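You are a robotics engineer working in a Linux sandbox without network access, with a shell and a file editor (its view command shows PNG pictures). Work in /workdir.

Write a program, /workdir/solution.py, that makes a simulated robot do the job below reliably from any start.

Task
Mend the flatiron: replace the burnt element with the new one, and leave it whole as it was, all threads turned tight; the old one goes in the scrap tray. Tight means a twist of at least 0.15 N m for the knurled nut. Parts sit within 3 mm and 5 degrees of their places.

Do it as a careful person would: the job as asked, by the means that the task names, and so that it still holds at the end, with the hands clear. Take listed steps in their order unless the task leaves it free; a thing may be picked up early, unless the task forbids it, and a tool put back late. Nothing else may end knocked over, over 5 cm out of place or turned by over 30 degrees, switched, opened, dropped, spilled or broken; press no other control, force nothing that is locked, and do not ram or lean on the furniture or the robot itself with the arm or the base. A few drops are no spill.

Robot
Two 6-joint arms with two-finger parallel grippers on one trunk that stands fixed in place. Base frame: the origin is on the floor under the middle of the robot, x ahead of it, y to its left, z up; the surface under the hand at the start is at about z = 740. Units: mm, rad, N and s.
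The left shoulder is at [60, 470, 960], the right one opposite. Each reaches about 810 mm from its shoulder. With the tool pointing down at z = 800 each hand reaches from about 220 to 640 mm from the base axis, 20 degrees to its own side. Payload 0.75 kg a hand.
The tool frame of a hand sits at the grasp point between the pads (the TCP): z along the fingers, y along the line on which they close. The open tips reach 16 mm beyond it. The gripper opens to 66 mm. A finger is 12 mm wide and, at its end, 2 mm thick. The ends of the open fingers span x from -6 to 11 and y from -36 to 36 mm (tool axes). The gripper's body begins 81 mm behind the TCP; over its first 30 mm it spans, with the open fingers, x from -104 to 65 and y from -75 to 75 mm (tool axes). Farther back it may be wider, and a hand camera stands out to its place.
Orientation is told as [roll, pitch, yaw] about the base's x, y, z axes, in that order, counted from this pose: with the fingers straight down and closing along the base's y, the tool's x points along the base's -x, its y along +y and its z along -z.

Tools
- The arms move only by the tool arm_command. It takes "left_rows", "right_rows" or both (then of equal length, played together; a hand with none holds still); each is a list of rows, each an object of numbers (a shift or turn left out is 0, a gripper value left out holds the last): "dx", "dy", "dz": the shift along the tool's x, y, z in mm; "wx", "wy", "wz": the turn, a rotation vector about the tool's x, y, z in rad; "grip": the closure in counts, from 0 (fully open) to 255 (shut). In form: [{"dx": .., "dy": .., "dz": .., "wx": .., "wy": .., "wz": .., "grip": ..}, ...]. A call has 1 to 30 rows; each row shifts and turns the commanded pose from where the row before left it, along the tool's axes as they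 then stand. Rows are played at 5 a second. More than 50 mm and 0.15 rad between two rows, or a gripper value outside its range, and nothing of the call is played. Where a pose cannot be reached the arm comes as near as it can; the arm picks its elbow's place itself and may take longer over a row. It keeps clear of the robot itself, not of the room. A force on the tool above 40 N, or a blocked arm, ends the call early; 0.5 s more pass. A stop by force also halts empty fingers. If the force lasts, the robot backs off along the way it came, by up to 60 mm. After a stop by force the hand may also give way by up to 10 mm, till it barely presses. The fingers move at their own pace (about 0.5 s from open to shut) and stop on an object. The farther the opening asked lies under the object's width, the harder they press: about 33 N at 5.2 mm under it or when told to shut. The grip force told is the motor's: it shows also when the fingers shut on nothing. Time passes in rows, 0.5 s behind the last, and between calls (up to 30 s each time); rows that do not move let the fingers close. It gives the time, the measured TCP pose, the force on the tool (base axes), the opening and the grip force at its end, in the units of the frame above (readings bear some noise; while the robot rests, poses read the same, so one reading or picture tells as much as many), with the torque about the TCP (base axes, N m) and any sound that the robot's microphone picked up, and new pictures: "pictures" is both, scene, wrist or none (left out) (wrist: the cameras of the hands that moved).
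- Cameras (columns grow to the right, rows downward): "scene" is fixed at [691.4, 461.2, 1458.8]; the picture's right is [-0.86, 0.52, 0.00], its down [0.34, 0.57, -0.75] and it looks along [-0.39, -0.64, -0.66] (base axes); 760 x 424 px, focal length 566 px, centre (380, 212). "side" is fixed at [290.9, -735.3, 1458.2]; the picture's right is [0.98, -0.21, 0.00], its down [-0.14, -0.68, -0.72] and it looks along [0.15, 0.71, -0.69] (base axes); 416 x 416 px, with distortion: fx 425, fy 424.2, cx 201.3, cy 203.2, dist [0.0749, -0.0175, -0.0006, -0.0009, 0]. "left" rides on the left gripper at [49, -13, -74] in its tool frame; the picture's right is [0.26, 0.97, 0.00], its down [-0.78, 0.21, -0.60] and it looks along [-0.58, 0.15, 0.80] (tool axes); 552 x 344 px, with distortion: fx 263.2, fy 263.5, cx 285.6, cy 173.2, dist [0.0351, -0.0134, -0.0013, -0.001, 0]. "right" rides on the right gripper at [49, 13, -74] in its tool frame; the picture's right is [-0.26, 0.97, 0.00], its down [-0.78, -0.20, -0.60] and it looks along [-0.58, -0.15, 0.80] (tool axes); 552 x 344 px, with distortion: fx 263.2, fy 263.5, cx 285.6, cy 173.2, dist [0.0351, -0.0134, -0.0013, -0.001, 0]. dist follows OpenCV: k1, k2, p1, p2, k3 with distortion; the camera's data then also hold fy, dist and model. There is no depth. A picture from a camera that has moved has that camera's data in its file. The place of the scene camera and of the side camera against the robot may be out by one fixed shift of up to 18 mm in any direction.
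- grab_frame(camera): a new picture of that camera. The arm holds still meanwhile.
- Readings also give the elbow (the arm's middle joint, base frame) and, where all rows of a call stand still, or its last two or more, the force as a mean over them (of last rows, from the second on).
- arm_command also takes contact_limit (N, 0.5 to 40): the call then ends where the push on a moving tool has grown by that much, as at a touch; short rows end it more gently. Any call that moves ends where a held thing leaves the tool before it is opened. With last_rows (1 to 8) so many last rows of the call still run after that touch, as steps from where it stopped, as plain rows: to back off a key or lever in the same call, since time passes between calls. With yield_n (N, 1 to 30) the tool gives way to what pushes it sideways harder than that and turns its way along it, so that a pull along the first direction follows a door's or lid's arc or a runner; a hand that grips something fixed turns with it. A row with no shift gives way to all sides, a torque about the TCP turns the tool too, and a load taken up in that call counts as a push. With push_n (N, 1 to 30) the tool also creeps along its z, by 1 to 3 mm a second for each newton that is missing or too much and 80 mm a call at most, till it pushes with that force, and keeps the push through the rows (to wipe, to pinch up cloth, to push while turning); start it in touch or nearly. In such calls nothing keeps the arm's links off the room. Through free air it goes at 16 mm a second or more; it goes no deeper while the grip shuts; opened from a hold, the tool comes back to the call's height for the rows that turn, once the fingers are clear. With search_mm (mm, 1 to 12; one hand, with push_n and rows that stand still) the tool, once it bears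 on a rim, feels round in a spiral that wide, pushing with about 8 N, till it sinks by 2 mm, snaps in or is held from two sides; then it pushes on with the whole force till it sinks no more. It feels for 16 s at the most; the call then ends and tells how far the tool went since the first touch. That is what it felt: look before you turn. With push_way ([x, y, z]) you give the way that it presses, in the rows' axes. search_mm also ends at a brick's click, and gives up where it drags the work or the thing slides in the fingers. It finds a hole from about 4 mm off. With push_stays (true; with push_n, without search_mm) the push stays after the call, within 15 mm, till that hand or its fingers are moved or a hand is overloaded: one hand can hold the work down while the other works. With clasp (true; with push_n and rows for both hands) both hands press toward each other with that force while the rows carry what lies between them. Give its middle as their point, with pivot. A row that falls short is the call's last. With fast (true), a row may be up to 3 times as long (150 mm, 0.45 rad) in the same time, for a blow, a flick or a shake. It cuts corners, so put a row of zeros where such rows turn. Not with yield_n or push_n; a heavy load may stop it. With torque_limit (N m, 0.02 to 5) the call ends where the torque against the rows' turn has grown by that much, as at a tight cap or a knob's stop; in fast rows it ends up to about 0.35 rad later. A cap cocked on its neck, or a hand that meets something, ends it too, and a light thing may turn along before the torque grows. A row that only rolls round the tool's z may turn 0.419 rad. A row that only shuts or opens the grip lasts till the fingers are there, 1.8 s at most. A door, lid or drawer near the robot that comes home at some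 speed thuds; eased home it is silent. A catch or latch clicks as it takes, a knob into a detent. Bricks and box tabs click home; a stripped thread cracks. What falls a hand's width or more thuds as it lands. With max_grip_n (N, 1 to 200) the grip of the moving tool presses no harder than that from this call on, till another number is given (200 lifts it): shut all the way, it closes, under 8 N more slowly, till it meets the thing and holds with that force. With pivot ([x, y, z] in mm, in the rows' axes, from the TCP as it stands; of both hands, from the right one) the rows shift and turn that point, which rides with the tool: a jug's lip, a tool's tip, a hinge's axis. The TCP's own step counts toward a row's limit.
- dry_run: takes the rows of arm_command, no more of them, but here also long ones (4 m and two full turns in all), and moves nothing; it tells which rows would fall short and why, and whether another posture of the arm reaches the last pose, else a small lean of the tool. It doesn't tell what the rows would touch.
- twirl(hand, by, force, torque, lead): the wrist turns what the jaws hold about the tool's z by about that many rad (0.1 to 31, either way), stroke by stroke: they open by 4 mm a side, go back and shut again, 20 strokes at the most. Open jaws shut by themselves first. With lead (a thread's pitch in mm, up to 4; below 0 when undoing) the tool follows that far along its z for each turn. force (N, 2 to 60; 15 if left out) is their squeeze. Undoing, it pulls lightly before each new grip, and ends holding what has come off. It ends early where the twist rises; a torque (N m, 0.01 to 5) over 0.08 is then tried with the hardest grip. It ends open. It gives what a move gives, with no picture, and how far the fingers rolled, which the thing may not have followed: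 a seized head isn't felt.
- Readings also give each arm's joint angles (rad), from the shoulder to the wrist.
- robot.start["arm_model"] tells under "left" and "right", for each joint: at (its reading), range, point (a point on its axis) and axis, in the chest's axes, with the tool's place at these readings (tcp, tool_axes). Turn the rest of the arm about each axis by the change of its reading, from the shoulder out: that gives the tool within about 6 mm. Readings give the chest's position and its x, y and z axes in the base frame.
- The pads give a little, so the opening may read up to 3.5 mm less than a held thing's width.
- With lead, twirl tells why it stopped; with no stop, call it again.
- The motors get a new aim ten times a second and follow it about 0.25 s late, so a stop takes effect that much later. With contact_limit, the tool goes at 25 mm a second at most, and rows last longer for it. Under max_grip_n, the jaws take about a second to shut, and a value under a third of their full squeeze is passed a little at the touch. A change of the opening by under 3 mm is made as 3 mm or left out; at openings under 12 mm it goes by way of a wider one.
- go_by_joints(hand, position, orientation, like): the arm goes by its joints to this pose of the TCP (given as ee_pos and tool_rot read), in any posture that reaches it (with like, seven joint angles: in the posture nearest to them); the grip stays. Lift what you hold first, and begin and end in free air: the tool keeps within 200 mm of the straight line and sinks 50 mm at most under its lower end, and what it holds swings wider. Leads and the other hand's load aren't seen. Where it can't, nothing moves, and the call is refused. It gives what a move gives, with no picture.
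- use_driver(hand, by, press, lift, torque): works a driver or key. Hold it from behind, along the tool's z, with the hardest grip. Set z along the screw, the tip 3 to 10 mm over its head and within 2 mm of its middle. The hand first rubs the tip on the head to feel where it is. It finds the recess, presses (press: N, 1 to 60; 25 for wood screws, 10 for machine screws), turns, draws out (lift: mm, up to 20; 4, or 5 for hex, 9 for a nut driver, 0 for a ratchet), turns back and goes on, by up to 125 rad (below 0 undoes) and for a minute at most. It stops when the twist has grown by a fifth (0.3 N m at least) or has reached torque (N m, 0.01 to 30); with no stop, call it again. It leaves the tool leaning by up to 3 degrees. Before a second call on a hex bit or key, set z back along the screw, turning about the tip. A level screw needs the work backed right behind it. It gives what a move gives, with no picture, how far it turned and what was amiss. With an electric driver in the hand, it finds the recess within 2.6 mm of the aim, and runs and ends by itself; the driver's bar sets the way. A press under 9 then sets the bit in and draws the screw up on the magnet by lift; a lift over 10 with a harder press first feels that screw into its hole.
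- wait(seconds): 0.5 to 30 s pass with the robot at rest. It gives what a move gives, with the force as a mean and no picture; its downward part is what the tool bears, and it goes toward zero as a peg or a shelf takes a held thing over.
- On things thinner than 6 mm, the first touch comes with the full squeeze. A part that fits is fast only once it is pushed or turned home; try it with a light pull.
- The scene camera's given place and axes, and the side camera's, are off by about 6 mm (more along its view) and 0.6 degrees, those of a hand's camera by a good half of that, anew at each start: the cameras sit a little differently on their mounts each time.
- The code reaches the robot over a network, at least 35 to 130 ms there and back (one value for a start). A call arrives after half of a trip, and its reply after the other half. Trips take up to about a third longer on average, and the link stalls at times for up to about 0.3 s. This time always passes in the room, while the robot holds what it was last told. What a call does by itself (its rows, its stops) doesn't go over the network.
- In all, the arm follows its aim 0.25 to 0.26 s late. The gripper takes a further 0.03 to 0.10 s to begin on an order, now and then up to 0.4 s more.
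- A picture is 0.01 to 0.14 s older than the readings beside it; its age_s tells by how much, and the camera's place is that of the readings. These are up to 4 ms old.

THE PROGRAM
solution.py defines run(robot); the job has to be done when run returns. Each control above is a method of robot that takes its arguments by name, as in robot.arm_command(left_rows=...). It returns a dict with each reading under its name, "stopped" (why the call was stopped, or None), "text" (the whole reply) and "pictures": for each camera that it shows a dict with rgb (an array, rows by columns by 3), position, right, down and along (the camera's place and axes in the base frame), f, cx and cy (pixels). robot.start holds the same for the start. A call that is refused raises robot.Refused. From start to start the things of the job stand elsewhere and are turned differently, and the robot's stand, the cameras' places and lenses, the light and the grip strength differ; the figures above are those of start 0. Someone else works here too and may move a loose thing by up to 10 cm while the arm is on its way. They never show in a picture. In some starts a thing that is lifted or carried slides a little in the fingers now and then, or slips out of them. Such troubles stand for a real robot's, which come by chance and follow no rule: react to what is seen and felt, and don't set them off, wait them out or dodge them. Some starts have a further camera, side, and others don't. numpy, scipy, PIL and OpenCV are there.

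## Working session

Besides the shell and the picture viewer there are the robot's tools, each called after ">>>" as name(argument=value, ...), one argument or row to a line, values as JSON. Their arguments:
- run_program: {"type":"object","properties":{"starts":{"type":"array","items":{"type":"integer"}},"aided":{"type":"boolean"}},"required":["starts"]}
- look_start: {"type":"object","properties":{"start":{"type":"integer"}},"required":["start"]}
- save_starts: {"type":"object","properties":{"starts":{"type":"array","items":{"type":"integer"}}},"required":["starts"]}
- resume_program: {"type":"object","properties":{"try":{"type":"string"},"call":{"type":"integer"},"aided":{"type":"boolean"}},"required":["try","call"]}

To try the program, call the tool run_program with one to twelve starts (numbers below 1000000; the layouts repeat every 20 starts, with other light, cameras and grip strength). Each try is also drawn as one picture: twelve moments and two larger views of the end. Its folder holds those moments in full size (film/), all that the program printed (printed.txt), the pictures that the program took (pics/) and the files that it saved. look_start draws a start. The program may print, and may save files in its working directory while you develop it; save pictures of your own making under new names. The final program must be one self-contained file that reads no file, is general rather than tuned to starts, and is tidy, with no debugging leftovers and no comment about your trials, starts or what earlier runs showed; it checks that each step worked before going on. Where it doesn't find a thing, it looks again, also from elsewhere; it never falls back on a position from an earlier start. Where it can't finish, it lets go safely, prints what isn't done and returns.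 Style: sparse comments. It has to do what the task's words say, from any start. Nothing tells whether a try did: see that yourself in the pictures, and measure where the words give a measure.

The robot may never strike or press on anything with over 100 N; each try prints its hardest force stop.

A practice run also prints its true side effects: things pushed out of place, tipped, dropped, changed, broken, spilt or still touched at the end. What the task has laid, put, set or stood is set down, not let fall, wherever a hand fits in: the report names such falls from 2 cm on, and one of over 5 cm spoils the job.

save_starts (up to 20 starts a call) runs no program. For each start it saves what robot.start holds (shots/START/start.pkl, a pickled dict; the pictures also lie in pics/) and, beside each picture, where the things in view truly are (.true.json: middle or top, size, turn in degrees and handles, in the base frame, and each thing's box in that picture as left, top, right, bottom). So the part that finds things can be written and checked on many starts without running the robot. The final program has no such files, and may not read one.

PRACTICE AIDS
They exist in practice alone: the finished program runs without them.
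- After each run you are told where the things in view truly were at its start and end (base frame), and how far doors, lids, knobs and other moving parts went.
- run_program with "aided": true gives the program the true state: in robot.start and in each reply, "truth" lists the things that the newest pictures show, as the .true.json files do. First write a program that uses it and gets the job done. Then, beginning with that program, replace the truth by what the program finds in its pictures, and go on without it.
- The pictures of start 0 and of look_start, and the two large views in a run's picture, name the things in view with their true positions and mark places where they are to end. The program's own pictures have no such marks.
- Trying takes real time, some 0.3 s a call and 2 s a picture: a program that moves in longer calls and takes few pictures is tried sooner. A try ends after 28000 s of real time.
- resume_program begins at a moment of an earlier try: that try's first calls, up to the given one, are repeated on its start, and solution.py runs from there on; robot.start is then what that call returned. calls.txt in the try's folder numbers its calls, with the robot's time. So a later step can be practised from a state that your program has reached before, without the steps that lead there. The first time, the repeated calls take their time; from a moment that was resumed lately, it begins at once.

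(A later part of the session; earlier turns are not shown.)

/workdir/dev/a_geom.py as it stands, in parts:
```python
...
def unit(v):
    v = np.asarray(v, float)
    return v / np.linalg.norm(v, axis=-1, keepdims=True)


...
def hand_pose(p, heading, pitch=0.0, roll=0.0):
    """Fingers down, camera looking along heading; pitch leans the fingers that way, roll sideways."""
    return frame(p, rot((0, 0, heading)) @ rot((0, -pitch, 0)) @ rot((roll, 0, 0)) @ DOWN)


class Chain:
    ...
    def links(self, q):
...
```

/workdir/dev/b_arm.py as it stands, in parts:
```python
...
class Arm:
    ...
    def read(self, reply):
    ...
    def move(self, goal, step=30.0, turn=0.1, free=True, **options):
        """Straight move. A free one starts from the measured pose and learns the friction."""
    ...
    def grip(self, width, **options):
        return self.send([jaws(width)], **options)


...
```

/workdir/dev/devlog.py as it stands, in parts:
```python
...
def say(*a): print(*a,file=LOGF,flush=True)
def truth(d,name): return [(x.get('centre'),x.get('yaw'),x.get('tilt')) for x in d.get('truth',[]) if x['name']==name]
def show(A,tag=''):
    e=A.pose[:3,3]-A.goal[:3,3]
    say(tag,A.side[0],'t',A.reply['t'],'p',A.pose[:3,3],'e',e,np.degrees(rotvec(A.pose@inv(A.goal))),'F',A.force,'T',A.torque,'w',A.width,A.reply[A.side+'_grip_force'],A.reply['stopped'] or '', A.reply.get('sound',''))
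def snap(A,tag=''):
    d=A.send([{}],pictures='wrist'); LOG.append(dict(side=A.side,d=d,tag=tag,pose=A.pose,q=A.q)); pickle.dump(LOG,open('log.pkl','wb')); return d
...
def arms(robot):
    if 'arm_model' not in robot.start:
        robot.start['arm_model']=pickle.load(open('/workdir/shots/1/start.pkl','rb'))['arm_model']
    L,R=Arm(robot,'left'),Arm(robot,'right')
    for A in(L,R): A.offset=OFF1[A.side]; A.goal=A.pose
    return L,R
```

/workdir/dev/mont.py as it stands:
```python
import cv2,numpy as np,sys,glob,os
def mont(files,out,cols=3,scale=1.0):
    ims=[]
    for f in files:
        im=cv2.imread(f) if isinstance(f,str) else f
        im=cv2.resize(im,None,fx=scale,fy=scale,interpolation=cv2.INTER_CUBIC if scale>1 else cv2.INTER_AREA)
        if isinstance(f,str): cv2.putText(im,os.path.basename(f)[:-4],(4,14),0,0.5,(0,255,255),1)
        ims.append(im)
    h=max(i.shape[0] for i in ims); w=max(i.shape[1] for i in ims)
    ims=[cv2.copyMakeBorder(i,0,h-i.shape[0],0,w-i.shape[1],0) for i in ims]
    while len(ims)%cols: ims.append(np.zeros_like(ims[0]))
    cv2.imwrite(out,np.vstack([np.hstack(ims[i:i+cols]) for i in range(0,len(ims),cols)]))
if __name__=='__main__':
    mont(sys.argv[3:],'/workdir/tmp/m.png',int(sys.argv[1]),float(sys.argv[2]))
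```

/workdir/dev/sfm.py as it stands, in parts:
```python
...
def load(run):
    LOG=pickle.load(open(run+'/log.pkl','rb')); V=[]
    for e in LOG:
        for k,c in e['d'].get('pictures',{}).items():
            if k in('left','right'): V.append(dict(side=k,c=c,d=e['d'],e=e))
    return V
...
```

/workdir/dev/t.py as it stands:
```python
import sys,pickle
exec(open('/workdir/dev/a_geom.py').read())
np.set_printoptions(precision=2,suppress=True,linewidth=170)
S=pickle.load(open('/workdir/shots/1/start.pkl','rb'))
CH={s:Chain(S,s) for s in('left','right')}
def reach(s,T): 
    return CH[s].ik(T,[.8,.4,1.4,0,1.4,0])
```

```bash
cd /workdir; cut -c1-200 runs/011_start1/log.txt
```

```text
 l t 4.0 p [398.04 200.59 947.39] e [-1.96  0.59 -2.61] [ 0.23  0.48 -0.06] F [-3.8  2.4 -1.5] T [ 0.1   0.04 -0.02] w 66.0 0.0  
 r t 7.9 p [ 349.49 -150.62  948.27] e [-0.51 -0.62 -1.73] [-0.29  0.4  -0.09] F [ 0.5 -0.6  1.4] T [-0.09  0.09 -0.01] w 66.0 0.0  
 r t 10.5 p [ 351.58 -101.33  870.14] e [-0.72  0.37  0.14] [-0.32  0.3   0.14] F [-2.5 -3.1  0.7] T [-0.09  0.11 -0.02] w 28.9 0.0  
 r t 11.7 p [352.7  -99.56 836.95] e [0.4  2.14 1.95] [ 0.34 -0.27  0.13] F [-0.4  0.1  2. ] T [-0.06  0.12 -0.04] w 28.9 0.0  
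 r t 12.7 p [ 351.83 -100.73  826.02] e [-0.47  0.97  1.02] [ 0.39 -0.34  0.21] F [0.8 0.7 2.3] T [-0.11  0.11 -0.04] w 28.9 0.1  
 r t 13.7 p [ 352.17 -102.53  817.62] e [-0.13 -0.83 -1.38] [-0.03  0.15 -0.01] F [-2.6 -3.3  0.5] T [ 0.   -0.08  0.07] w 28.9 0.0  
 r t 14.7 p [ 352.2  -101.87  816.19] e [-0.1  -0.17  0.69] [-0.   -0.04 -0.14] F [ 0.1 -1.3  1.3] T [-0.08  0.1  -0.01] w 28.9 0.0  
rolled r t 15.7 p [ 350.78 -102.35  814.96] e [-1.52 -0.65 -0.54] [ -0.37   0.15 -37.29] F [-4.1 -6.7  4.5] T [ 0.32 -0.22  0.11] w 28.9 0.1  
grip r t 16.7 p [ 351.49 -102.78  815.04] e [-0.81 -1.08 -0.46] [ -0.4   -0.05 -37.59] F [-2.8 -4.8  2.3] T [0.25 0.06 0.11] w 20.4 33.2  
first r t 18.1 p [ 354.07 -103.28  815.29] e [ 1.77 -1.58 -0.21] [-0.19 -0.   37.55] F [ 0.  -2.   3.8] T [-0.08  0.13 -0.05] w 19.4 32.9  
([360.0, -101.0, 802.0], -24.0, 0)
0 r t 27.5 p [ 353.75 -102.53  814.31] e [ 1.45 -0.83 -1.19] [ 0.17  0.2  36.  ] F [ 0.  -1.3  4.2] T [ 0.48  0.16 -0.3 ] w 21.1 20.1  
    ([360.0, -101.0, 802.0], 171.0, 0) 73.23514914512634
1 r t 36.2 p [ 353.65 -102.85  814.42] e [ 1.35 -1.15 -1.08] [-0.02  0.22 35.94] F [-0.4 -2.   2.4] T [ 0.21  0.24 -0.31] w 19.7 15.5  
    ([360.0, -101.0, 803.0], 10.0, 0) 62.78428864479065
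2 r t 45.2 p [ 353.87 -102.36  814.8 ] e [ 1.57 -0.66 -0.7 ] [-0.03  0.09 35.43] F [ 0.1 -0.5  5.8] T [ 0.34  0.37 -0.38] w 21.1 19.7  
    ([360.0, -101.0, 803.0], -148.0, 0) 70.5397002696991
3 r t 54.1 p [ 353.77 -102.66  814.4 ] e [ 1.47 -0.96 -1.1 ] [-0.    0.1  35.83] F [-1.6 -2.4  4. ] T [ 0.65  0.15 -0.32] w 19.7 15.3  
    ([360.0, -101.0, 804.0], 54.0, 0) 73.23981785774231
4 r t 63.3 p [ 353.86 -102.75  814.51] e [ 1.56 -1.05 -0.99] [-0.01  0.16 35.83] F [-0.5 -1.8  4.6] T [ 0.4   0.32 -0.31] w 21.1 19.4  
    ([360.0, -101.0, 805.0], -102.0, 0) 67.6295166015625
5 r t 72.2 p [ 354.35 -103.06  814.61] e [ 2.05 -1.36 -0.89] [-0.09  0.14 36.63] F [-1.3 -3.4  3.7] T [ 0.12  0.16 -0.14] w 20.4 21.2  
    ([360.0, -101.0, 805.0], 93.0, 0) 69.05572605133057
6 r t 81.2 p [ 353.77 -102.37  814.2 ] e [ 1.47 -0.67 -1.3 ] [-0.03  0.09 35.31] F [ 0.6 -0.9  5.1] T [ 0.43  0.38 -0.37] w 21.1 19.2  
    ([360.0, -101.0, 806.0], -54.0, 0) 56.03506827354431
7 r t 89.6 p [ 354.37 -102.98  814.4 ] e [ 2.07 -1.28 -1.1 ] [-0.19  0.06 36.63] F [-0.6 -2.9  4.2] T [ 0.22  0.21 -0.22] w 19.7 18.2  
    ([360.0, -101.0, 806.0], 145.0, 0) 59.03439211845398
8 r t 97.8 p [ 354.35 -102.54  814.3 ] e [ 2.05 -0.84 -1.2 ] [ 0.17  0.15 36.86] F [ 1.  -1.2  2.8] T [ 0.32  0.1  -0.19] w 19.7 17.2  
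    ([361.0, -101.0, 807.0], -28.0, 0) 47.67887997627258
9 r t 107.2 p [ 354.46 -103.06  814.5 ] e [ 2.16 -1.36 -1.  ] [-0.05  0.09 37.09] F [-0.8 -2.4  3. ] T [ 0.29 -0.02 -0.14] w 19.7 16.6  
    ([361.0, -101.0, 807.0], -170.0, 0) 57.45397973060608
pull r t 110.4 p [ 350.8  -101.58  815.27] e [-1.43 -0.87 -9.31] [-0.37  0.32  0.02] F [  4.5   7.  -14.1] T [ 0.23 -0.23 -0.03] w 20.4 32.0  
    ([358.0, -102.0, 808.0], -170.0, 0)
back r t 113.4 p [ 352.17 -102.75  815.23] e [-0.13 -1.05 -1.77] [-0.15  0.16 -0.01] F [-0.9 -0.8  1.6] T [-0.02  0.    0.  ] w 27.5 0.0  
10 r t 123.2 p [ 354.05 -104.77  813.6 ] e [ 1.75 -3.07 -3.4 ] [-0.17  0.   36.8 ] F [-0.4 -2.8  0.3] T [ 0.33 -0.01 -0.1 ] w 19.7 15.4  
    ([360.0, -103.0, 808.0], 19.0, 0) 54.103041648864746
pull r t 126.6 p [ 351.29 -105.9   817.78] e [-0.84 -1.05 -5.91] [-0.37  0.33 -0.09] F [ 2.4  3.4 -4.8] T [ 0.13 -0.09 -0.03] w 19.4 33.1  
    ([359.0, -103.0, 812.0], 17.0, 1)
back r t 129.6 p [ 352.2  -102.08  817.9 ] e [-0.1  -0.38  0.9 ] [-0.17 -0.07  0.16] F [-0.5 -1.7  1.9] T [-0.1   0.08  0.01] w 28.6 0.0  
11 r t 139.4 p [ 352.69 -101.75  816.81] e [ 0.39 -0.05 -0.19] [ 0.02  0.11 36.46] F [-0.9 -1.7  4.4] T [ 0.31  0.37 -0.31] w 21.1 20.4  
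    ([360.0, -101.0, 808.0], -139.0, 0) 52.21315121650696
pull r t 142.6 p [ 350.99 -101.42  824.17] e [-1.04 -0.84 -3.01] [-0.38  0.26 -0.14] F [ 1.7  2.9 -3.1] T [ 0.07 -0.12 -0.01] w 20.7 32.5  
    ([358.0, -102.0, 815.0], -135.0, 0)
lift r t 144.0 p [ 350.42 -102.79  841.85] e [-1.6  -2.21 -5.33] [-0.64  0.43  0.03] F [ 0.8 -0.3 -3.5] T [ 0.14 -0.12  0.03] w 20.7 32.2  
[([358.0, -103.0, 832.0], -135.0, 1), ([362.0, 54.0, 802.0], -88.0, 0)]
 r t 147.6 p [ 292.49 -140.06  784.31] e [ 0.49 -0.06 -0.69] [ 0.04 -0.25  0.05] F [0.4 0.7 1.4] T [-0.1   0.07  0.02] w 20.7 33.1  
 r t 149.8 p [ 291.71 -141.23  770.33] e [-0.29 -1.23 -0.67] [-0.11 -0.02  0.26] F [-0.6  0.9  1.2] T [-0.1   0.02  0.03] w 20.7 32.7  
[([300.0, -142.0, 761.0], -135.0, 0), ([362.0, 54.0, 802.0], -88.0, 0)]
 l t 157.4 p [349.67  50.36 869.92] e [-2.83 -2.64 -0.08] [-0.13  0.08 -0.04] F [-3.3  5.3 -0.9] T [-0.11 -0.01  0.02] w 28.9 0.1  
 l t 158.6 p [351.75  53.11 833.75] e [-0.75  0.11 -1.25] [ 0.01  0.16 -0.27] F [ 0.2 -1.7  1.7] T [0.07 0.09 0.  ] w 28.9 0.0  
 l t 159.7 p [352.45  51.99 825.49] e [-0.05 -1.01  0.49] [-0.01  0.06 -0.31] F [ 0.1 -0.9  1.7] T [0.07 0.08 0.02] w 28.9 0.0  
 l t 160.6 p [352.3   52.69 819.24] e [-0.2  -0.31  0.24] [ 0.2   0.05 -0.  ] F [ 0.4 -0.7  1.9] T [0.04 0.11 0.02] w 28.9 0.0  
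 l t 161.7 p [353.66  53.33 815.9 ] e [1.16 0.33 0.4 ] [ 0.18 -0.45 -0.26] F [ 0.5 -0.5  1.9] T [0.05 0.11 0.  ] w 28.9 0.2  
rolled l t 162.7 p [354.74  55.43 814.31] e [ 2.24  2.43 -1.19] [  0.31  -0.26 -38.12] F [-0.4 -0.4  1.4] T [ 0.   -0.02  0.01] w 28.9 0.1  
grip l t 163.7 p [355.23  55.22 814.31] e [ 2.73  2.22 -1.19] [  0.27  -0.37 -38.24] F [ 1.2 -0.7  4.1] T [0.09 0.08 0.04] w 20.7 33.0  
first l t 165.2 p [353.46  55.17 814.5 ] e [ 0.96  2.17 -1.  ] [ 0.23 -0.28 38.08] F [-1.3  1.4  7.8] T [-0.21  0.   -0.1 ] w 20.4 33.2  
([361.0, 54.0, 802.0], -14.0, 0)
0 l t 174.7 p [352.46  55.39 812.81] e [-0.04  2.39 -2.69] [ 0.38 -0.22 36.98] F [-1.7  3.3  7.5] T [-0.6  -0.05 -0.24] w 19.7 16.2  
    ([360.0, 54.0, 802.0], -168.0, 0) 52.61921215057373
1 l t 183.7 p [350.8   55.93 811.93] e [-1.7   2.93 -3.57] [ 0.74 -0.18 37.97] F [-2.1  2.1  4.7] T [ 0.07  0.13 -0.03] w 20.4 17.8  
    ([359.0, 54.0, 803.0], 29.0, 0) 57.393484592437744
2 l t 191.9 p [350.41  56.14 811.74] e [-2.09  3.14 -3.76] [ 0.85 -0.15 37.97] F [-2.4  2.   6.8] T [0.07 0.12 0.03] w 20.4 20.9  
    ([359.0, 54.0, 803.0], -141.0, 0) 42.41421365737915
3 l t 200.3 p [350.68  55.43 811.72] e [-1.82  2.43 -3.78] [ 0.62 -0.15 37.85] F [-3.4  2.7  7.1] T [-0.04  0.03 -0.06] w 19.7 15.6  
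    ([359.0, 53.0, 804.0], 58.0, 0) 50.814953088760376
4 l t 208.6 p [349.23  56.27 811.63] e [-3.27  3.27 -3.87] [ 1.   -0.04 37.97] F [-3.4  2.9  6.1] T [ 0.01  0.12 -0.04] w 20.4 19.3  
    ([358.0, 54.0, 805.0], -100.0, 0) 41.17238187789917
5 l t 216.7 p [349.43  56.76 811.65] e [-3.07  3.76 -3.85] [ 1.03 -0.09 37.74] F [-3.   2.8  6.3] T [ 0.05  0.04 -0.06] w 19.7 15.6  
    ([358.0, 54.0, 805.0], 98.0, 0) 35.91079545021057
6 l t 224.9 p [350.    55.34 811.43] e [-2.5   2.34 -4.07] [ 0.75 -0.17 37.56] F [-1.8  3.1  5.9] T [-0.18 -0.04 -0.09] w 19.7 14.9  
    ([358.0, 54.0, 806.0], -71.0, 0) 44.370161056518555
7 l t 234.3 p [349.36  56.66 811.66] e [-3.14  3.66 -3.84] [ 1.16 -0.18 37.98] F [-4.2  4.2  5.2] T [ 0.1   0.11 -0.03] w 19.7 15.5  
    ([358.0, 54.0, 806.0], 144.0, 0) 46.55770516395569
8 l t 243.7 p [349.54  56.67 811.54] e [-2.96  3.67 -3.96] [ 1.11 -0.01 38.21] F [-3.   4.5  7.1] T [-0.09  0.06 -0.04] w 20.1 18.9  
    ([358.0, 54.0, 807.0], 2.0, 0) 46.622394323349
9 l t 253.0 p [348.96  56.78 811.75] e [-3.54  3.78 -3.75] [ 1.19 -0.05 37.87] F [-2.5  2.7  8.2] T [ 0.08  0.12 -0.06] w 20.1 19.8  
    ([358.0, 54.0, 807.0], -142.0, 0) 57.76037335395813
pull l t 256.4 p [350.9   55.74 815.34] e [-0.87  0.35 -6.2 ] [0.6  0.48 0.  ] F [  1.1  -0.7 -10.6] T [0.04 0.04 0.08] w 19.7 29.9  
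    ([358.0, 53.0, 810.0], -148.0, 1)
back l t 259.4 p [351.7   53.12 813.82] e [-0.8   0.12 -3.18] [-0.04  0.18  0.3 ] F [ 2.3 -4.1 -1.7] T [-0.03  0.    0.  ] w 27.5 0.0  
10 l t 269.2 p [351.11  54.46 814.01] e [-1.39  1.46 -2.99] [ 0.15  0.37 38.36] F [0.1 0.2 0.3] T [-0.22  0.02  0.  ] w 19.7 16.6  
    ([358.0, 53.0, 808.0], 60.0, 0) 39.57360887527466
pull l t 272.7 p [351.87  55.05 821.62] e [ 0.04 -0.28 -2.23] [ 0.31  0.26 -0.05] F [ 0.6 -1.3 -3. ] T [-0.09 -0.08 -0.01] w 19.7 31.9  
    ([358.0, 53.0, 816.0], 61.0, 0)
lift l t 274.1 p [351.76  54.83 842.91] e [-0.07 -0.5  -0.93] [-0.16  0.08 -0.46] F [ 1.3 -1.8 -2.5] T [-0.04 -0.08 -0.01] w 19.7 31.8  
[([300.0, -142.0, 760.0], -135.0, 0), ([358.0, 53.0, 837.0], 61.0, 0)]
 l t 277.7 p [291.48  99.98 785.45] e [-0.52 -0.02  0.45] [ 0.06  0.06 -0.16] F [ 0.3 -1.2  2.1] T [0.08 0.08 0.03] w 19.7 32.5  
 l t 279.9 p [290.95  99.94 771.23] e [-1.05 -0.06  0.23] [ 0.02  0.11 -0.11] F [ 1.  -1.   0.6] T [0.08 0.09 0.05] w 19.7 32.1  
[([300.0, -142.0, 760.0], -135.0, 0), ([297.0, 98.0, 765.0], 61.0, 0)]
 l t 292.8 p [351.51 -28.68 843.75] e [-0.89 -0.68 -1.25] [-0.13  0.12 -0.09] F [ 0.2 -1.3  1.6] T [ 0.08  0.07 -0.01] w 44.5 0.0  
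cover grip l t 294.6 p [352.21 -28.39 843.75] e [-0.19 -0.39 -1.25] [-0.14  0.12  0.14] F [1.2 0.5 1.7] T [0.07 0.04 0.  ] w 18.7 32.9  
 l t 296.6 p [352.89 -28.47 852.66] e [ 0.49 -0.47 -2.34] [-0.02  0.05  0.11] F [-0.2  2.  -5.3] T [-0.15  0.03  0.04] w 18.7 33.2  
[([360.0, -38.0, 813.0], -89.0, 1)]
 l t 298.0 p [352.68 -28.25 863.66] e [ 0.28 -0.25 -6.34] [0.11 0.16 0.09] F [ 2.  -2.4 -5.5] T [-0.15 -0.01  0.03] w 18.7 33.3  
[([360.0, -38.0, 824.0], -89.0, 1)]
 l t 299.6 p [352.85 -27.99 890.05] e [0.45 0.01 0.05] [ 0.18  0.22 -0.08] F [-0.6  2.1 -4.9] T [-0.11 -0.11  0.04] w 18.7 33.0  
[([360.0, -38.0, 850.0], -89.0, 1)]
 l t 301.2 p [353.67 -29.58 916.67] e [ 1.27 -1.58 -3.33] [-0.12  0.02 -0.07] F [-5.7  8.4 -3.3] T [-0.09 -0.06 -0.01] w 18.7 33.1  
[([360.0, -39.0, 877.0], -89.0, 1)]
[{'name': 'new element', 'centre': [360.0, 206.0, 773.0], 'size': [207.0, 90.0, 22.0], 'yaw': -90.0, 'tilt': 0, 'foot_top_z': [762.0, 784.0]}, {'name': 'iron cover', 'centre': [360.0, -39.0, 877.0], '
```

```bash
cd /workdir; tail -1 runs/011_start1/log.txt; tail -3 runs/011_start1/calls.txt; ls runs/011_start1/pics/*.png; python3 dev/mont.py 2 1.3 $(ls runs/011_start1/pics/*.png | tail -4)
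```

```text
[{'name': 'new element', 'centre': [360.0, 206.0, 773.0], 'size': [207.0, 90.0, 22.0], 'yaw': -90.0, 'tilt': 0, 'foot_top_z': [762.0, 784.0]}, {'name': 'iron cover', 'centre': [360.0, -39.0, 877.0], 'size': [230.0, 106.0, 83.0], 'yaw': -89.0, 'tilt': 1, 'foot_top_z': [835.0, 919.0]}, {'name': 'knurled nut', 'centre': [300.0, -142.0, 760.0], 'size': [22.0, 22.0, 16.0], 'yaw': -135.0, 'tilt': 0, 'foot_top_z': [752.0, 768.0]}, {'name': 'knurled nut', 'centre': [297.0, 98.0, 760.0], 'size': [22.0, 22.0, 16.0], 'yaw': 61.0, 'tilt': 0, 'foot_top_z': [752.0, 768.0]}, {'name': 'scrap', 'top': [420.0, -243.0, 756.0], 'size': [119.0, 244.0], 'yaw': -90.0}, {'name': 'sole plate', 'centre': [360.0, -38.0, 779.0], 'size': [233.0, 108.0, 55.0], 'yaw': -89.0, 'tilt': 0, 'foot_top_z': [752.0, 807.0]}, {'name': 'iron repair board', 'centre': [420.0, 0.0, 751.0], 'size': [620.0, 290.0, 22.0], 'yaw': -90.0, 'tilt': 0, 'foot_top_z': [740.0, 762.0]}, {'name': 'scrap tray', 'centre': [420.0, -243.0, 763.0], 'size': [125.0, 250.0, 22.0], 'yaw': -90.0, 'tilt': 0, 'foot_top_z': [752.0, 774.0]}, {'name': 'flatiron leaflet', 'centre': [713.0, 24.0, 873.0], 'size': [420.0, 193.0, 265.0], 'yaw': -84.0, 'tilt': 0, 'foot_top_z': [740.0, 1005.0]}, {'name': 'thread cop', 'centre': [390.0, 375.0, 775.0], 'size': [44.0, 44.0, 70.0], 'yaw': -90.0, 'tilt': 0, 'foot_top_z': [740.0, 810.0]}, {'name': 'wedge pusher', 'centre': [472.0, 375.0, 791.0], 'size': [24.0, 24.0, 95.0], 'yaw': -90.0, 'tilt': 0, 'foot_top_z': [744.0, 839.0]}, {'name': 'binding tape roll', 'centre': [308.0, 375.0, 750.0], 'size': [50.0, 50.0, 20.0], 'yaw': -90.0, 'tilt': 0, 'foot_top_z': [740.0, 760.0]}]
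97 299.6 s arm_command
98 301.2 s arm_command
99 302.0 s arm_command
runs/011_start1/pics/000_left.png
runs/011_start1/pics/000_right.png
runs/011_start1/pics/000_scene.png
runs/011_start1/pics/000_side.png
runs/011_start1/pics/059_right.png
runs/011_start1/pics/105_left.png
runs/011_start1/pics/112_left.png
runs/011_start1/pics/119_left.png
runs/011_start1/pics/121_left.png
runs/011_start1/pics/127_left.png
```

View /workdir/tmp/m.png

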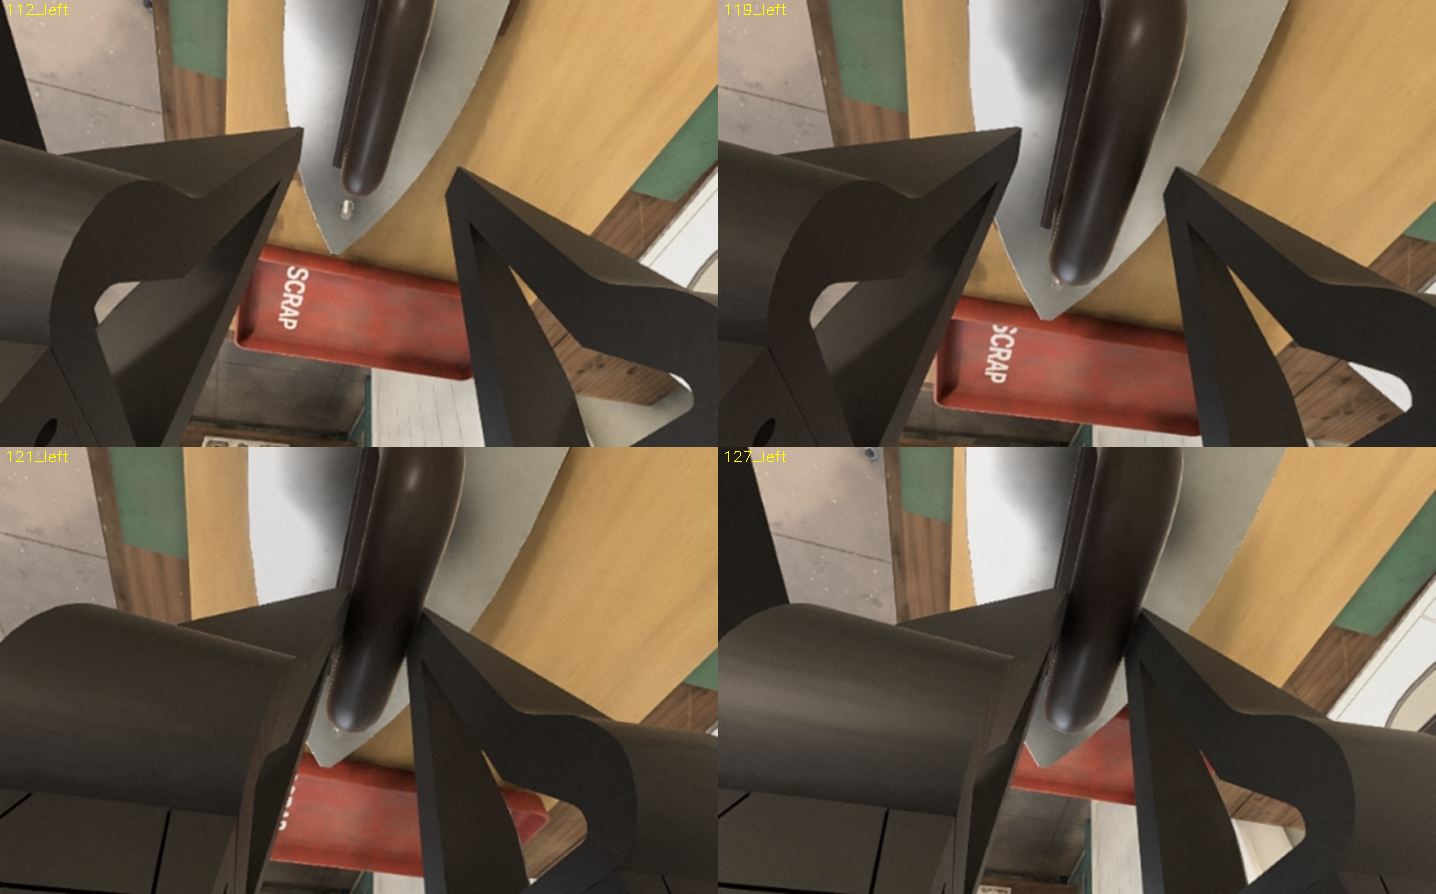

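```bash
cd /workdir
cat > dev/e8.py <<'E'
def look(A,p,h,d=140,pitch=0.0,tag=''):
    T=hand_pose([0,0,0],h,pitch); c=np.array([49,-13*(1 if A.side=='left' else -1),-74]); w=unit([-.45,.15*(1 if A.side=='left' else -1),.88])
    T[:3,3]=np.array(p)-T[:3,:3]@(c+w*d)
    try: A.move(T); snap(A,tag)
    except Trouble as e: say(tag,e)
def run(robot):
    L,R=arms(robot); h=math.pi/2
    L.aim=pickle.load(open('/workdir/runs/011_start1/log.pkl','rb')) and L.aim
    R.grip(66)
    R.move(hand_pose([360,-200,880],h,0.5)); snap(R,'obs cover')
    R.move(hand_pose([360,-190,840],h,0.7)); snap(R,'obs cover')
    R.move(hand_pose([360,-260,900],h,0.5))
    L.move(hand_pose([380,60,960],-h)); show(L); say(truth(L.reply,'iron cover'))
    L.move(hand_pose([380,0,980],-h,0.9)); show(L); say(truth(L.reply,'iron cover'))
    R.move(hand_pose([360,-200,860],h,0.8)); snap(R,'under')
    R.move(hand_pose([360,-150,850],h,0.95)); snap(R,'under')
    R.move(hand_pose([360,-260,900],h,0.5))
    L.move(hand_pose([380,60,960],-h)); show(L); say(truth(L.reply,'iron cover'))
    P=lambda z: hand_pose([487,190,z],-h)
    L.move(P(930)); L.move(P(860)); L.move(P(845)); show(L)
    for z in range(840,824,-3):
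        L.move(P(z),free=False); show(L); say(truth(L.reply,'iron cover'))
        if L.force[2]>5: break
    L.grip(66); L.move(P(950)); snap(L,'cover parked'); L.move(hand_pose([380,260,980],-h))
    for p,hh,d,pi in [((352,-35,770),h,220,0),((352,-35,770),h,170,-.2),((352,-70,770),h,150,-.2),((352,20,770),h,150,-.2),((352,-35,770),0.8,190,0),((352,-35,770),0,190,0),((352,-35,770),0,190,-.3),((352,-35,770),0.3,200,.3),((352,-35,770),2.4,190,0),((352,-35,770),h,200,.4)]:
        look(R,p,hh,d,pi,'plate')
    R.move(hand_pose([350,-280,980],h))
    for p,hh,d,pi in [((352,-35,770),-h,220,0),((352,20,770),-h,150,-.2),((352,-35,770),-.8,190,0),((352,-35,770),-h,200,.4)]:
        look(L,p,hh,d,pi,'plate')
    say(L.reply['truth'])
    robot.grab_frame(camera='scene')
E
sed -i '/L.aim=pickle/d' dev/e8.py
cat dev/a_geom.py dev/b_arm.py dev/devlog.py dev/e8.py > solution.py
```

```text
(no output)
```

>>> resume_program(
  try="runs/011_start1",
  call=99,
  aided=true,
)

```text
start 1: the program ran to its end; ended at 385 s after 57 calls; force stops 1, the hardest at 45 N; side effects: none; picture: runs/012_start1/film.png
truly, at the start (base frame, mm): new element middle [360.0, 206.0, 773.0], turned -90.0 degrees; iron cover middle [360.0, -38.0, 804.0], turned -90.0 degrees; knurled nut middle [360.0, -102.0, 802.0], turned -90.0 degrees; knurled nut middle [360.0, 53.0, 802.0], turned -90.0 degrees; scrap top [420.0, -243.0, 756.0], turned -90.0 degrees; sole plate middle [360.0, -39.0, 779.0], turned -90.0 degrees; iron repair board middle [420.0, 0.0, 751.0], turned -90.0 degrees; scrap tray middle [420.0, -243.0, 763.0], turned -90.0 degrees; thread cop middle [390.0, 375.0, 775.0], turned -90.0 degrees; binding tape roll middle [308.0, 375.0, 750.0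], turned -90.0 degrees; wedge pusher middle [472.0, 375.0, 791.0], turned -90.0 degrees; coil drift middle [532.0, 375.0, 803.0], turned -90.0 degrees
truly, at the end (base frame, mm): new element middle [360.0, 206.0, 773.0], turned -90.0 degrees; pressure plate middle [360.0, -34.0, 774.0], turned -89.0 degrees; iron cover middle [492.0, 177.0, 794.0], turned -90.0 degrees; knurled nut middle [300.0, -142.0, 760.0], turned -135.0 degrees; knurled nut middle [297.0, 98.0, 760.0], turned 61.0 degrees; burnt element middle [360.0, -34.0, 773.0], turned -89.0 degrees; scrap top [420.0, -243.0, 756.0], turned -90.0 degrees; sole plate middle [360.0, -38.0, 779.0], turned -89.0 degrees; iron repair board middle [420.0, 0.0, 751.0], turned -90.0 degrees; scrap tray middle [420.0, -243.0, 763.0], turned -90.0 degrees; thread cop middle [390.0, 375.0, 775.0], turned -90.0 degrees; binding tape roll middle [308.0, 375.0, 750.0], turned -90.0 degrees; wedge pusher middle [472.0, 375.0, 791.0], turned -90.0 degrees; flatiron leaflet middle [713.0, 24.0, 873.0], turned -84.0 degrees; tool stand middle [502.0, 375.0, 754.0], turned -90.0 degrees; coil drift middle [532.0, 375.0, 803.0], turned -90.0 degrees
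```

```bash
cd /workdir; cut -c1-2000 runs/012_start1/log.txt; ls runs/012_start1/pics/*.png
```

```text
 l t 310.7 p [358.52   9.43 862.53] e [0. 0. 0.] [0. 0. 0.] F [-5.2  6.7 -4.7] T [-0.05  0.05  0.03] w 18.7 32.9 stopped in row 4 (left hand): the force on the tool passed its limit at 45 N (the readings are from after the stop); the commanded pose is now the measured one 
[([363.0, -1.0, 826.0], -89.0, 4)]
 l t 313.8 p [377.87   0.23 971.49] e [-2.13  0.23 -8.51] [ 0.96  0.13 -0.58] F [ 5.6 -5.2 -3.7] T [ 0.13  0.04 -0.07] w 18.7 33.0  
[([383.0, -38.0, 956.0], -90.0, 51)]
 l t 322.6 p [379.4   58.3  958.13] e [-0.6  -1.7  -1.87] [-0.15  0.11 -0.25] F [-5.1  5.9 -5.5] T [-0.15 -0.04 -0.01] w 18.7 32.9  
[([385.0, 47.0, 920.0], -90.0, 0)]
 l t 327.0 p [486.34 187.17 845.79] e [-0.66 -2.83  0.79] [-0.3  -0.14 -0.35] F [ 0.7 -0.8 -1.1] T [0.07 0.11 0.  ] w 18.7 33.0  
 l t 328.0 p [485.02 188.01 838.54] e [-1.98 -1.99 -1.46] [ 0.11  0.43 -0.39] F [-0.1  0.  -1.5] T [0.   0.16 0.03] w 18.7 33.1  
[([490.0, 178.0, 802.0], -90.0, 0)]
 l t 329.0 p [485.88 187.18 837.12] e [-1.12 -2.82  0.12] [-0.07  0.26 -0.39] F [ 0.1  0.1 -1.6] T [0.  0.1 0. ] w 18.7 33.5  
[([491.0, 177.0, 800.0], -90.0, 0)]
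 l t 330.0 p [485.95 187.47 834.63] e [-1.05 -2.53  0.63] [-0.08  0.27 -0.41] F [ 0.4 -1.1 -0.2] T [0.   0.14 0.  ] w 18.7 32.8  
[([491.0, 177.0, 798.0], -90.0, 0)]
 l t 331.0 p [485.71 187.46 831.24] e [-1.29 -2.54  0.24] [-0.08  0.28 -0.43] F [-0.7 -0.9 -1.9] T [ 0.    0.11 -0.01] w 18.7 32.7  
[([491.0, 177.0, 795.0], -90.0, 0)]
 l t 332.0 p [486.1  187.34 830.75] e [-0.9  -2.66  2.75] [-0.09  0.16 -0.32] F [ 0.6 -1.1  2.1] T [0.21 0.29 0.05] w 18.7 32.9  
[([492.0, 177.0, 794.0], -90.0, 0)]
 l t 333.0 p [486.48 187.13 830.44] e [-0.52 -2.87  5.44] [-0.2   0.12 -0.55] F [-1.6  0.6  7.1] T [0.14 0.37 0.01] w 18.7 32.6  
[([492.0, 177.0, 794.0], -90.0, 0)]
[{'name': 'new element', 'centre': [360.0, 206.0, 773.0], 'size': [207.0, 90.0, 22.0], 'yaw': -90.0, 'tilt': 0, 'foot_top_z': [762.0, 784.0]}, {'name': 'pressure plate', 'centre': [360.0, -34.0, 774.0], 'size': [210.0, 92.0, 21.0], 'yaw': -89.0, 'tilt': 0, 'foot_top_z': [764.0, 785.0]}, {'name': 'iron cover', 'centre': [492.0, 177.0, 794.0], 'size': [230.0, 106.0, 83.0], 'yaw': -90.0, 'tilt': 0, 'foot_top_z': [752.0, 835.0]}, {'name': 'knurled nut', 'centre': [300.0, -142.0, 760.0], 'size': [22.0, 22.0, 16.0], 'yaw': -135.0, 'tilt': 0, 'foot_top_z': [752.0, 768.0]}, {'name': 'knurled nut', 'centre': [297.0, 98.0, 760.0], 'size': [22.0, 22.0, 16.0], 'yaw': 61.0, 'tilt': 0, 'foot_top_z': [752.0, 768.0]}, {'name': 'burnt element', 'centre': [360.0, -34.0, 773.0], 'size': [207.0, 90.0, 22.0], 'yaw': -89.0, 'tilt': 0, 'foot_top_z': [762.0, 784.0]}, {'name': 'scrap', 'top': [420.0, -243.0, 756.0], 'size': [119.0, 244.0], 'yaw': -90.0}, {'name': 'sole plate', 'centre': [360.0, -38.0, 779.0], 'size': [233.0, 108.0, 55.0], 'yaw': -89.0, 'tilt': 0, 'foot_top_z': [752.0, 807.0]}, {'name': 'iron repair board', 'centre': [420.0,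 0.0, 751.0], 'size': [620.0, 290.0, 22.0], 'yaw': -90.0, 'tilt': 0, 'foot_top_z': [740.0, 762.0]}, {'name': 'scrap tray', 'centre': [420.0, -243.0, 763.0], 'size': [125.0, 250.0, 22.0], 'yaw': -90.0, 'tilt': 0, 'foot_top_z': [752.0, 774.0]}, {'name': 'thread cop', 'centre': [390.0, 375.0, 775.0], 'size': [44.0, 44.0, 70.0], 'yaw': -90.0, 'tilt': 0, 'foot_top_z': [740.0, 810.0]}, {'name': 'binding tape roll', 'centre': [308.0, 375.0, 750.0], 'size': [50.0, 50.0, 20.0], 'yaw': -90.0, 'tilt': 0, 'foot_top_z': [740.0, 760.0]}, {'name': 'wedge pusher', 'centre': [472.0, 375.0, 791.0], 'size': [24.0, 24.0, 95.0], 'yaw': -90.0, 'tilt': 0, 'foot_top_z': [744.0, 839.0]}, {'name': 'flatiron leaflet', 'centre': [713.0, 24.0, 873.0], 'size': [420.0, 193.0, 265.0], 'yaw': -84.0, 'tilt': 0, 'foot_top_z': [740.0, 1005.0]}, {'name': 'tool stand', 'centre': [502.0, 375.0
runs/012_start1/pics/128_left.png
runs/012_start1/pics/131_right.png
runs/012_start1/pics/133_right.png
runs/012_start1/pics/138_right.png
runs/012_start1/pics/141_right.png
runs/012_start1/pics/156_left.png
runs/012_start1/pics/159_right.png
runs/012_start1/pics/161_right.png
runs/012_start1/pics/163_right.png
runs/012_start1/pics/165_right.png
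runs/012_start1/pics/167_right.png
runs/012_start1/pics/170_right.png
runs/012_start1/pics/172_right.png
runs/012_start1/pics/174_right.png
runs/012_start1/pics/176_right.png
runs/012_start1/pics/178_right.png
runs/012_start1/pics/182_left.png
runs/012_start1/pics/184_left.png
runs/012_start1/pics/186_left.png
runs/012_start1/pics/188_left.png
runs/012_start1/pics/189_scene.png
```

```bash
cd /workdir && head -12 runs/012_start1/calls.txt; sed -n 99,112p runs/012_start1/calls.txt; cat runs/012_start1/printed.txt | head; python3 dev/mont.py 2 1.3 runs/012_start1/pics/{131,133,138,141}_right.png; python3 - <<'E'
import pickle
L=pickle.load(open('runs/012_start1/log.pkl','rb'))
for l in L[:4]: print(l['d']['t'],l['d']['left_ee_pos'],l['d']['left_force'],l['d']['right_ee_pos'],[x['centre'] for x in l['d']['truth'] if x['name']=='iron cover'])
E
```

```text
1 4.0 s arm_command
2 7.9 s arm_command
3 8.9 s arm_command
4 10.5 s arm_command
5 11.7 s arm_command
6 12.7 s arm_command
7 13.7 s arm_command
8 14.7 s arm_command
9 15.7 s arm_command
10 16.7 s arm_command
11 18.1 s arm_command
12 27.5 s arm_command
99 302.0 s arm_command
100 303.1 s arm_command
101 305.1 s arm_command
102 305.9 s arm_command
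103 307.1 s arm_command
104 307.9 s arm_command
105 309.5 s arm_command
106 310.7 s arm_command
107 313.8 s arm_command
108 315.3 s arm_command
109 316.1 s arm_command
110 317.4 s arm_command
111 318.1 s arm_command
112 320.0 s arm_command
305.9 [356.6, -29.5, 920.0] [-5.3, 9.2, -4.1] [363.2, -199.0, 882.4] [[360.0, -39.0, 877.0]]
307.9 [356.6, -29.5, 920.0] [-6.0, 7.7, -4.6] [363.1, -192.5, 837.8] [[360.0, -39.0, 877.0]]
316.1 [388.7, 1.1, 981.3] [5.4, -4.7, -3.8] [357.2, -200.9, 848.4] [[384.0, -38.0, 957.0]]
318.1 [388.7, 1.1, 981.3] [4.2, -5.5, -3.8] [357.9, -153.1, 841.6] [[384.0, -38.0, 957.0]]
```

View /workdir/tmp/m.png

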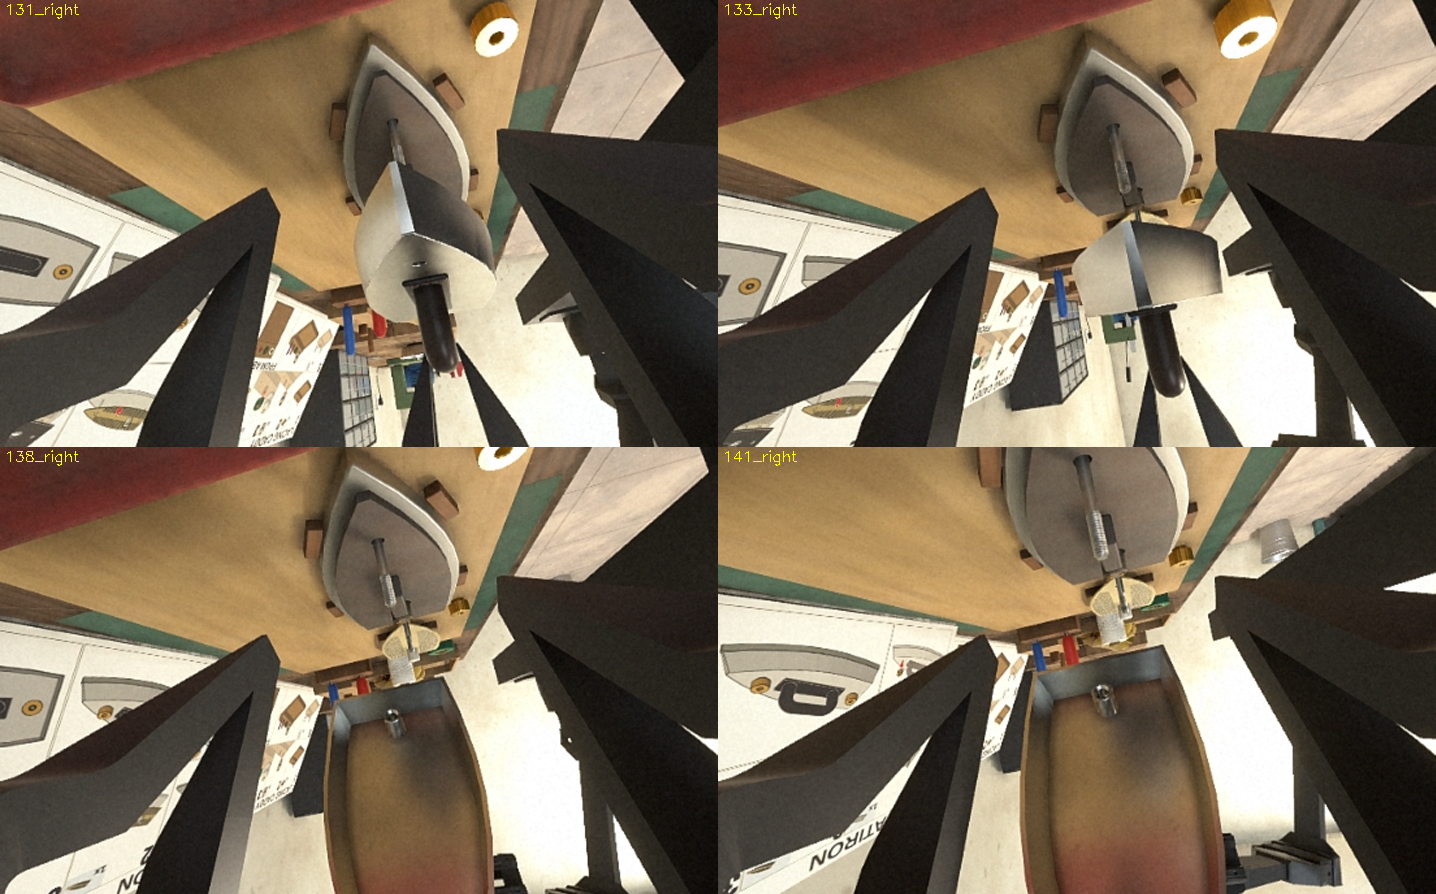

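View /workdir/runs/012_start1/film.png

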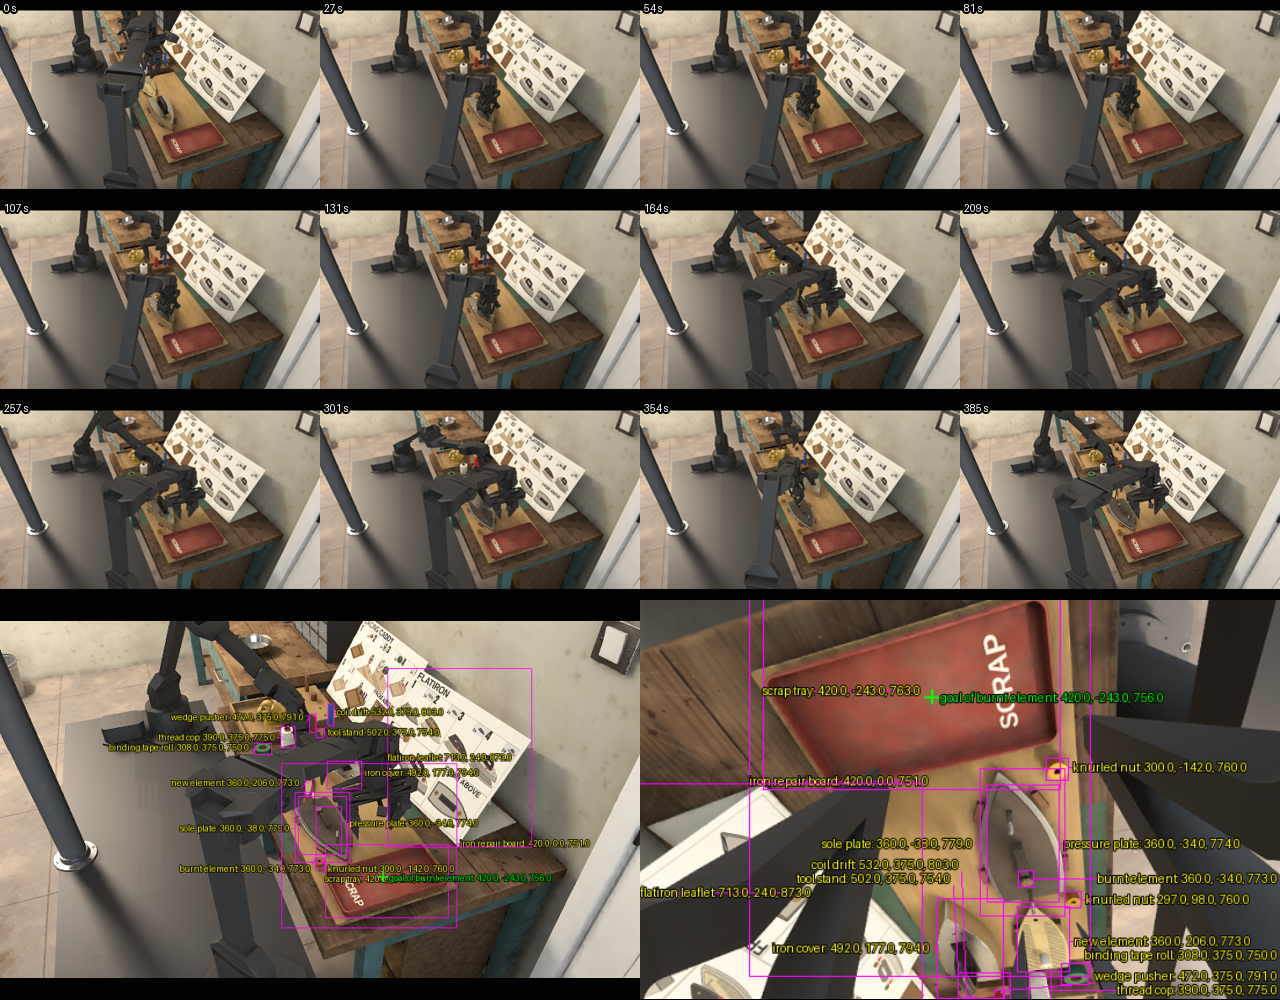

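```bash
cd /workdir && cat > tmp/p.py <<'E'
exec(open('/workdir/dev/t.py').read())
L=pickle.load(open('runs/012_start1/log.pkl','rb'))
c=CH['left']
for l in L[:5]:
    q=np.array(l['d']['left_joint angles'])[c.live]; T,ax,pt=c.links(q)
    w=T[:3,3]-T[:3,2]*200
    print(l['d']['t'],q,l['d']['left_elbow'],np.linalg.norm(w-pt[1]),pt[1])
for a in np.arange(-.2,1.0,.1):
    T,ax,pt=c.links(np.array([0,0,a,0,0,0])); print(round(a,2),np.linalg.norm(pt[4]-pt[1]).round(1),end=' | ')
print(c.range)
E
python3 tmp/p.py; python3 dev/mont.py 2 1.4 runs/012_start1/pics/{159,161,163,165,170,172}_right.png
```

```text
305.9 [ 1.02  0.97  0.47  0.05  1.69 -0.58] [208.0, 230.2, 1080.0] 600.3519052954989 [ 60.  469.9 960. ]
307.9 [ 1.02  0.97  0.47  0.05  1.69 -0.58] [208.0, 230.2, 1080.0] 600.3519052954989 [ 60.  469.9 960. ]
316.1 [ 0.76  0.4   1.55  1.02  0.74 -1.45] [185.1, 352.0, 1212.9] 471.70840565143516 [ 60.  469.9 960. ]
318.1 [ 0.76  0.4   1.55  1.02  0.74 -1.45] [185.1, 352.0, 1212.9] 471.70840565143516 [ 60.  469.9 960. ]
337.1 [ 0.56  0.57  1.09  0.04  1.47 -1.03] [240.1, 356.9, 1181.1] 546.2224459355774 [ 60.  469.9 960. ]
-0.2 594.1 | -0.1 599.3 | 0.0 603.0 | 0.1 605.2 | 0.2 605.9 | 0.3 605.1 | 0.4 602.7 | 0.5 598.9 | 0.6 593.6 | 0.7 586.7 | 0.8 578.5 | 0.9 568.7 | [[-3.05  3.05]
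 [-1.82  1.22]
 [ 0.03  3.11]
 [-3.05  3.05]
 [-1.83  2.2 ]
 [-3.05  3.05]]
```

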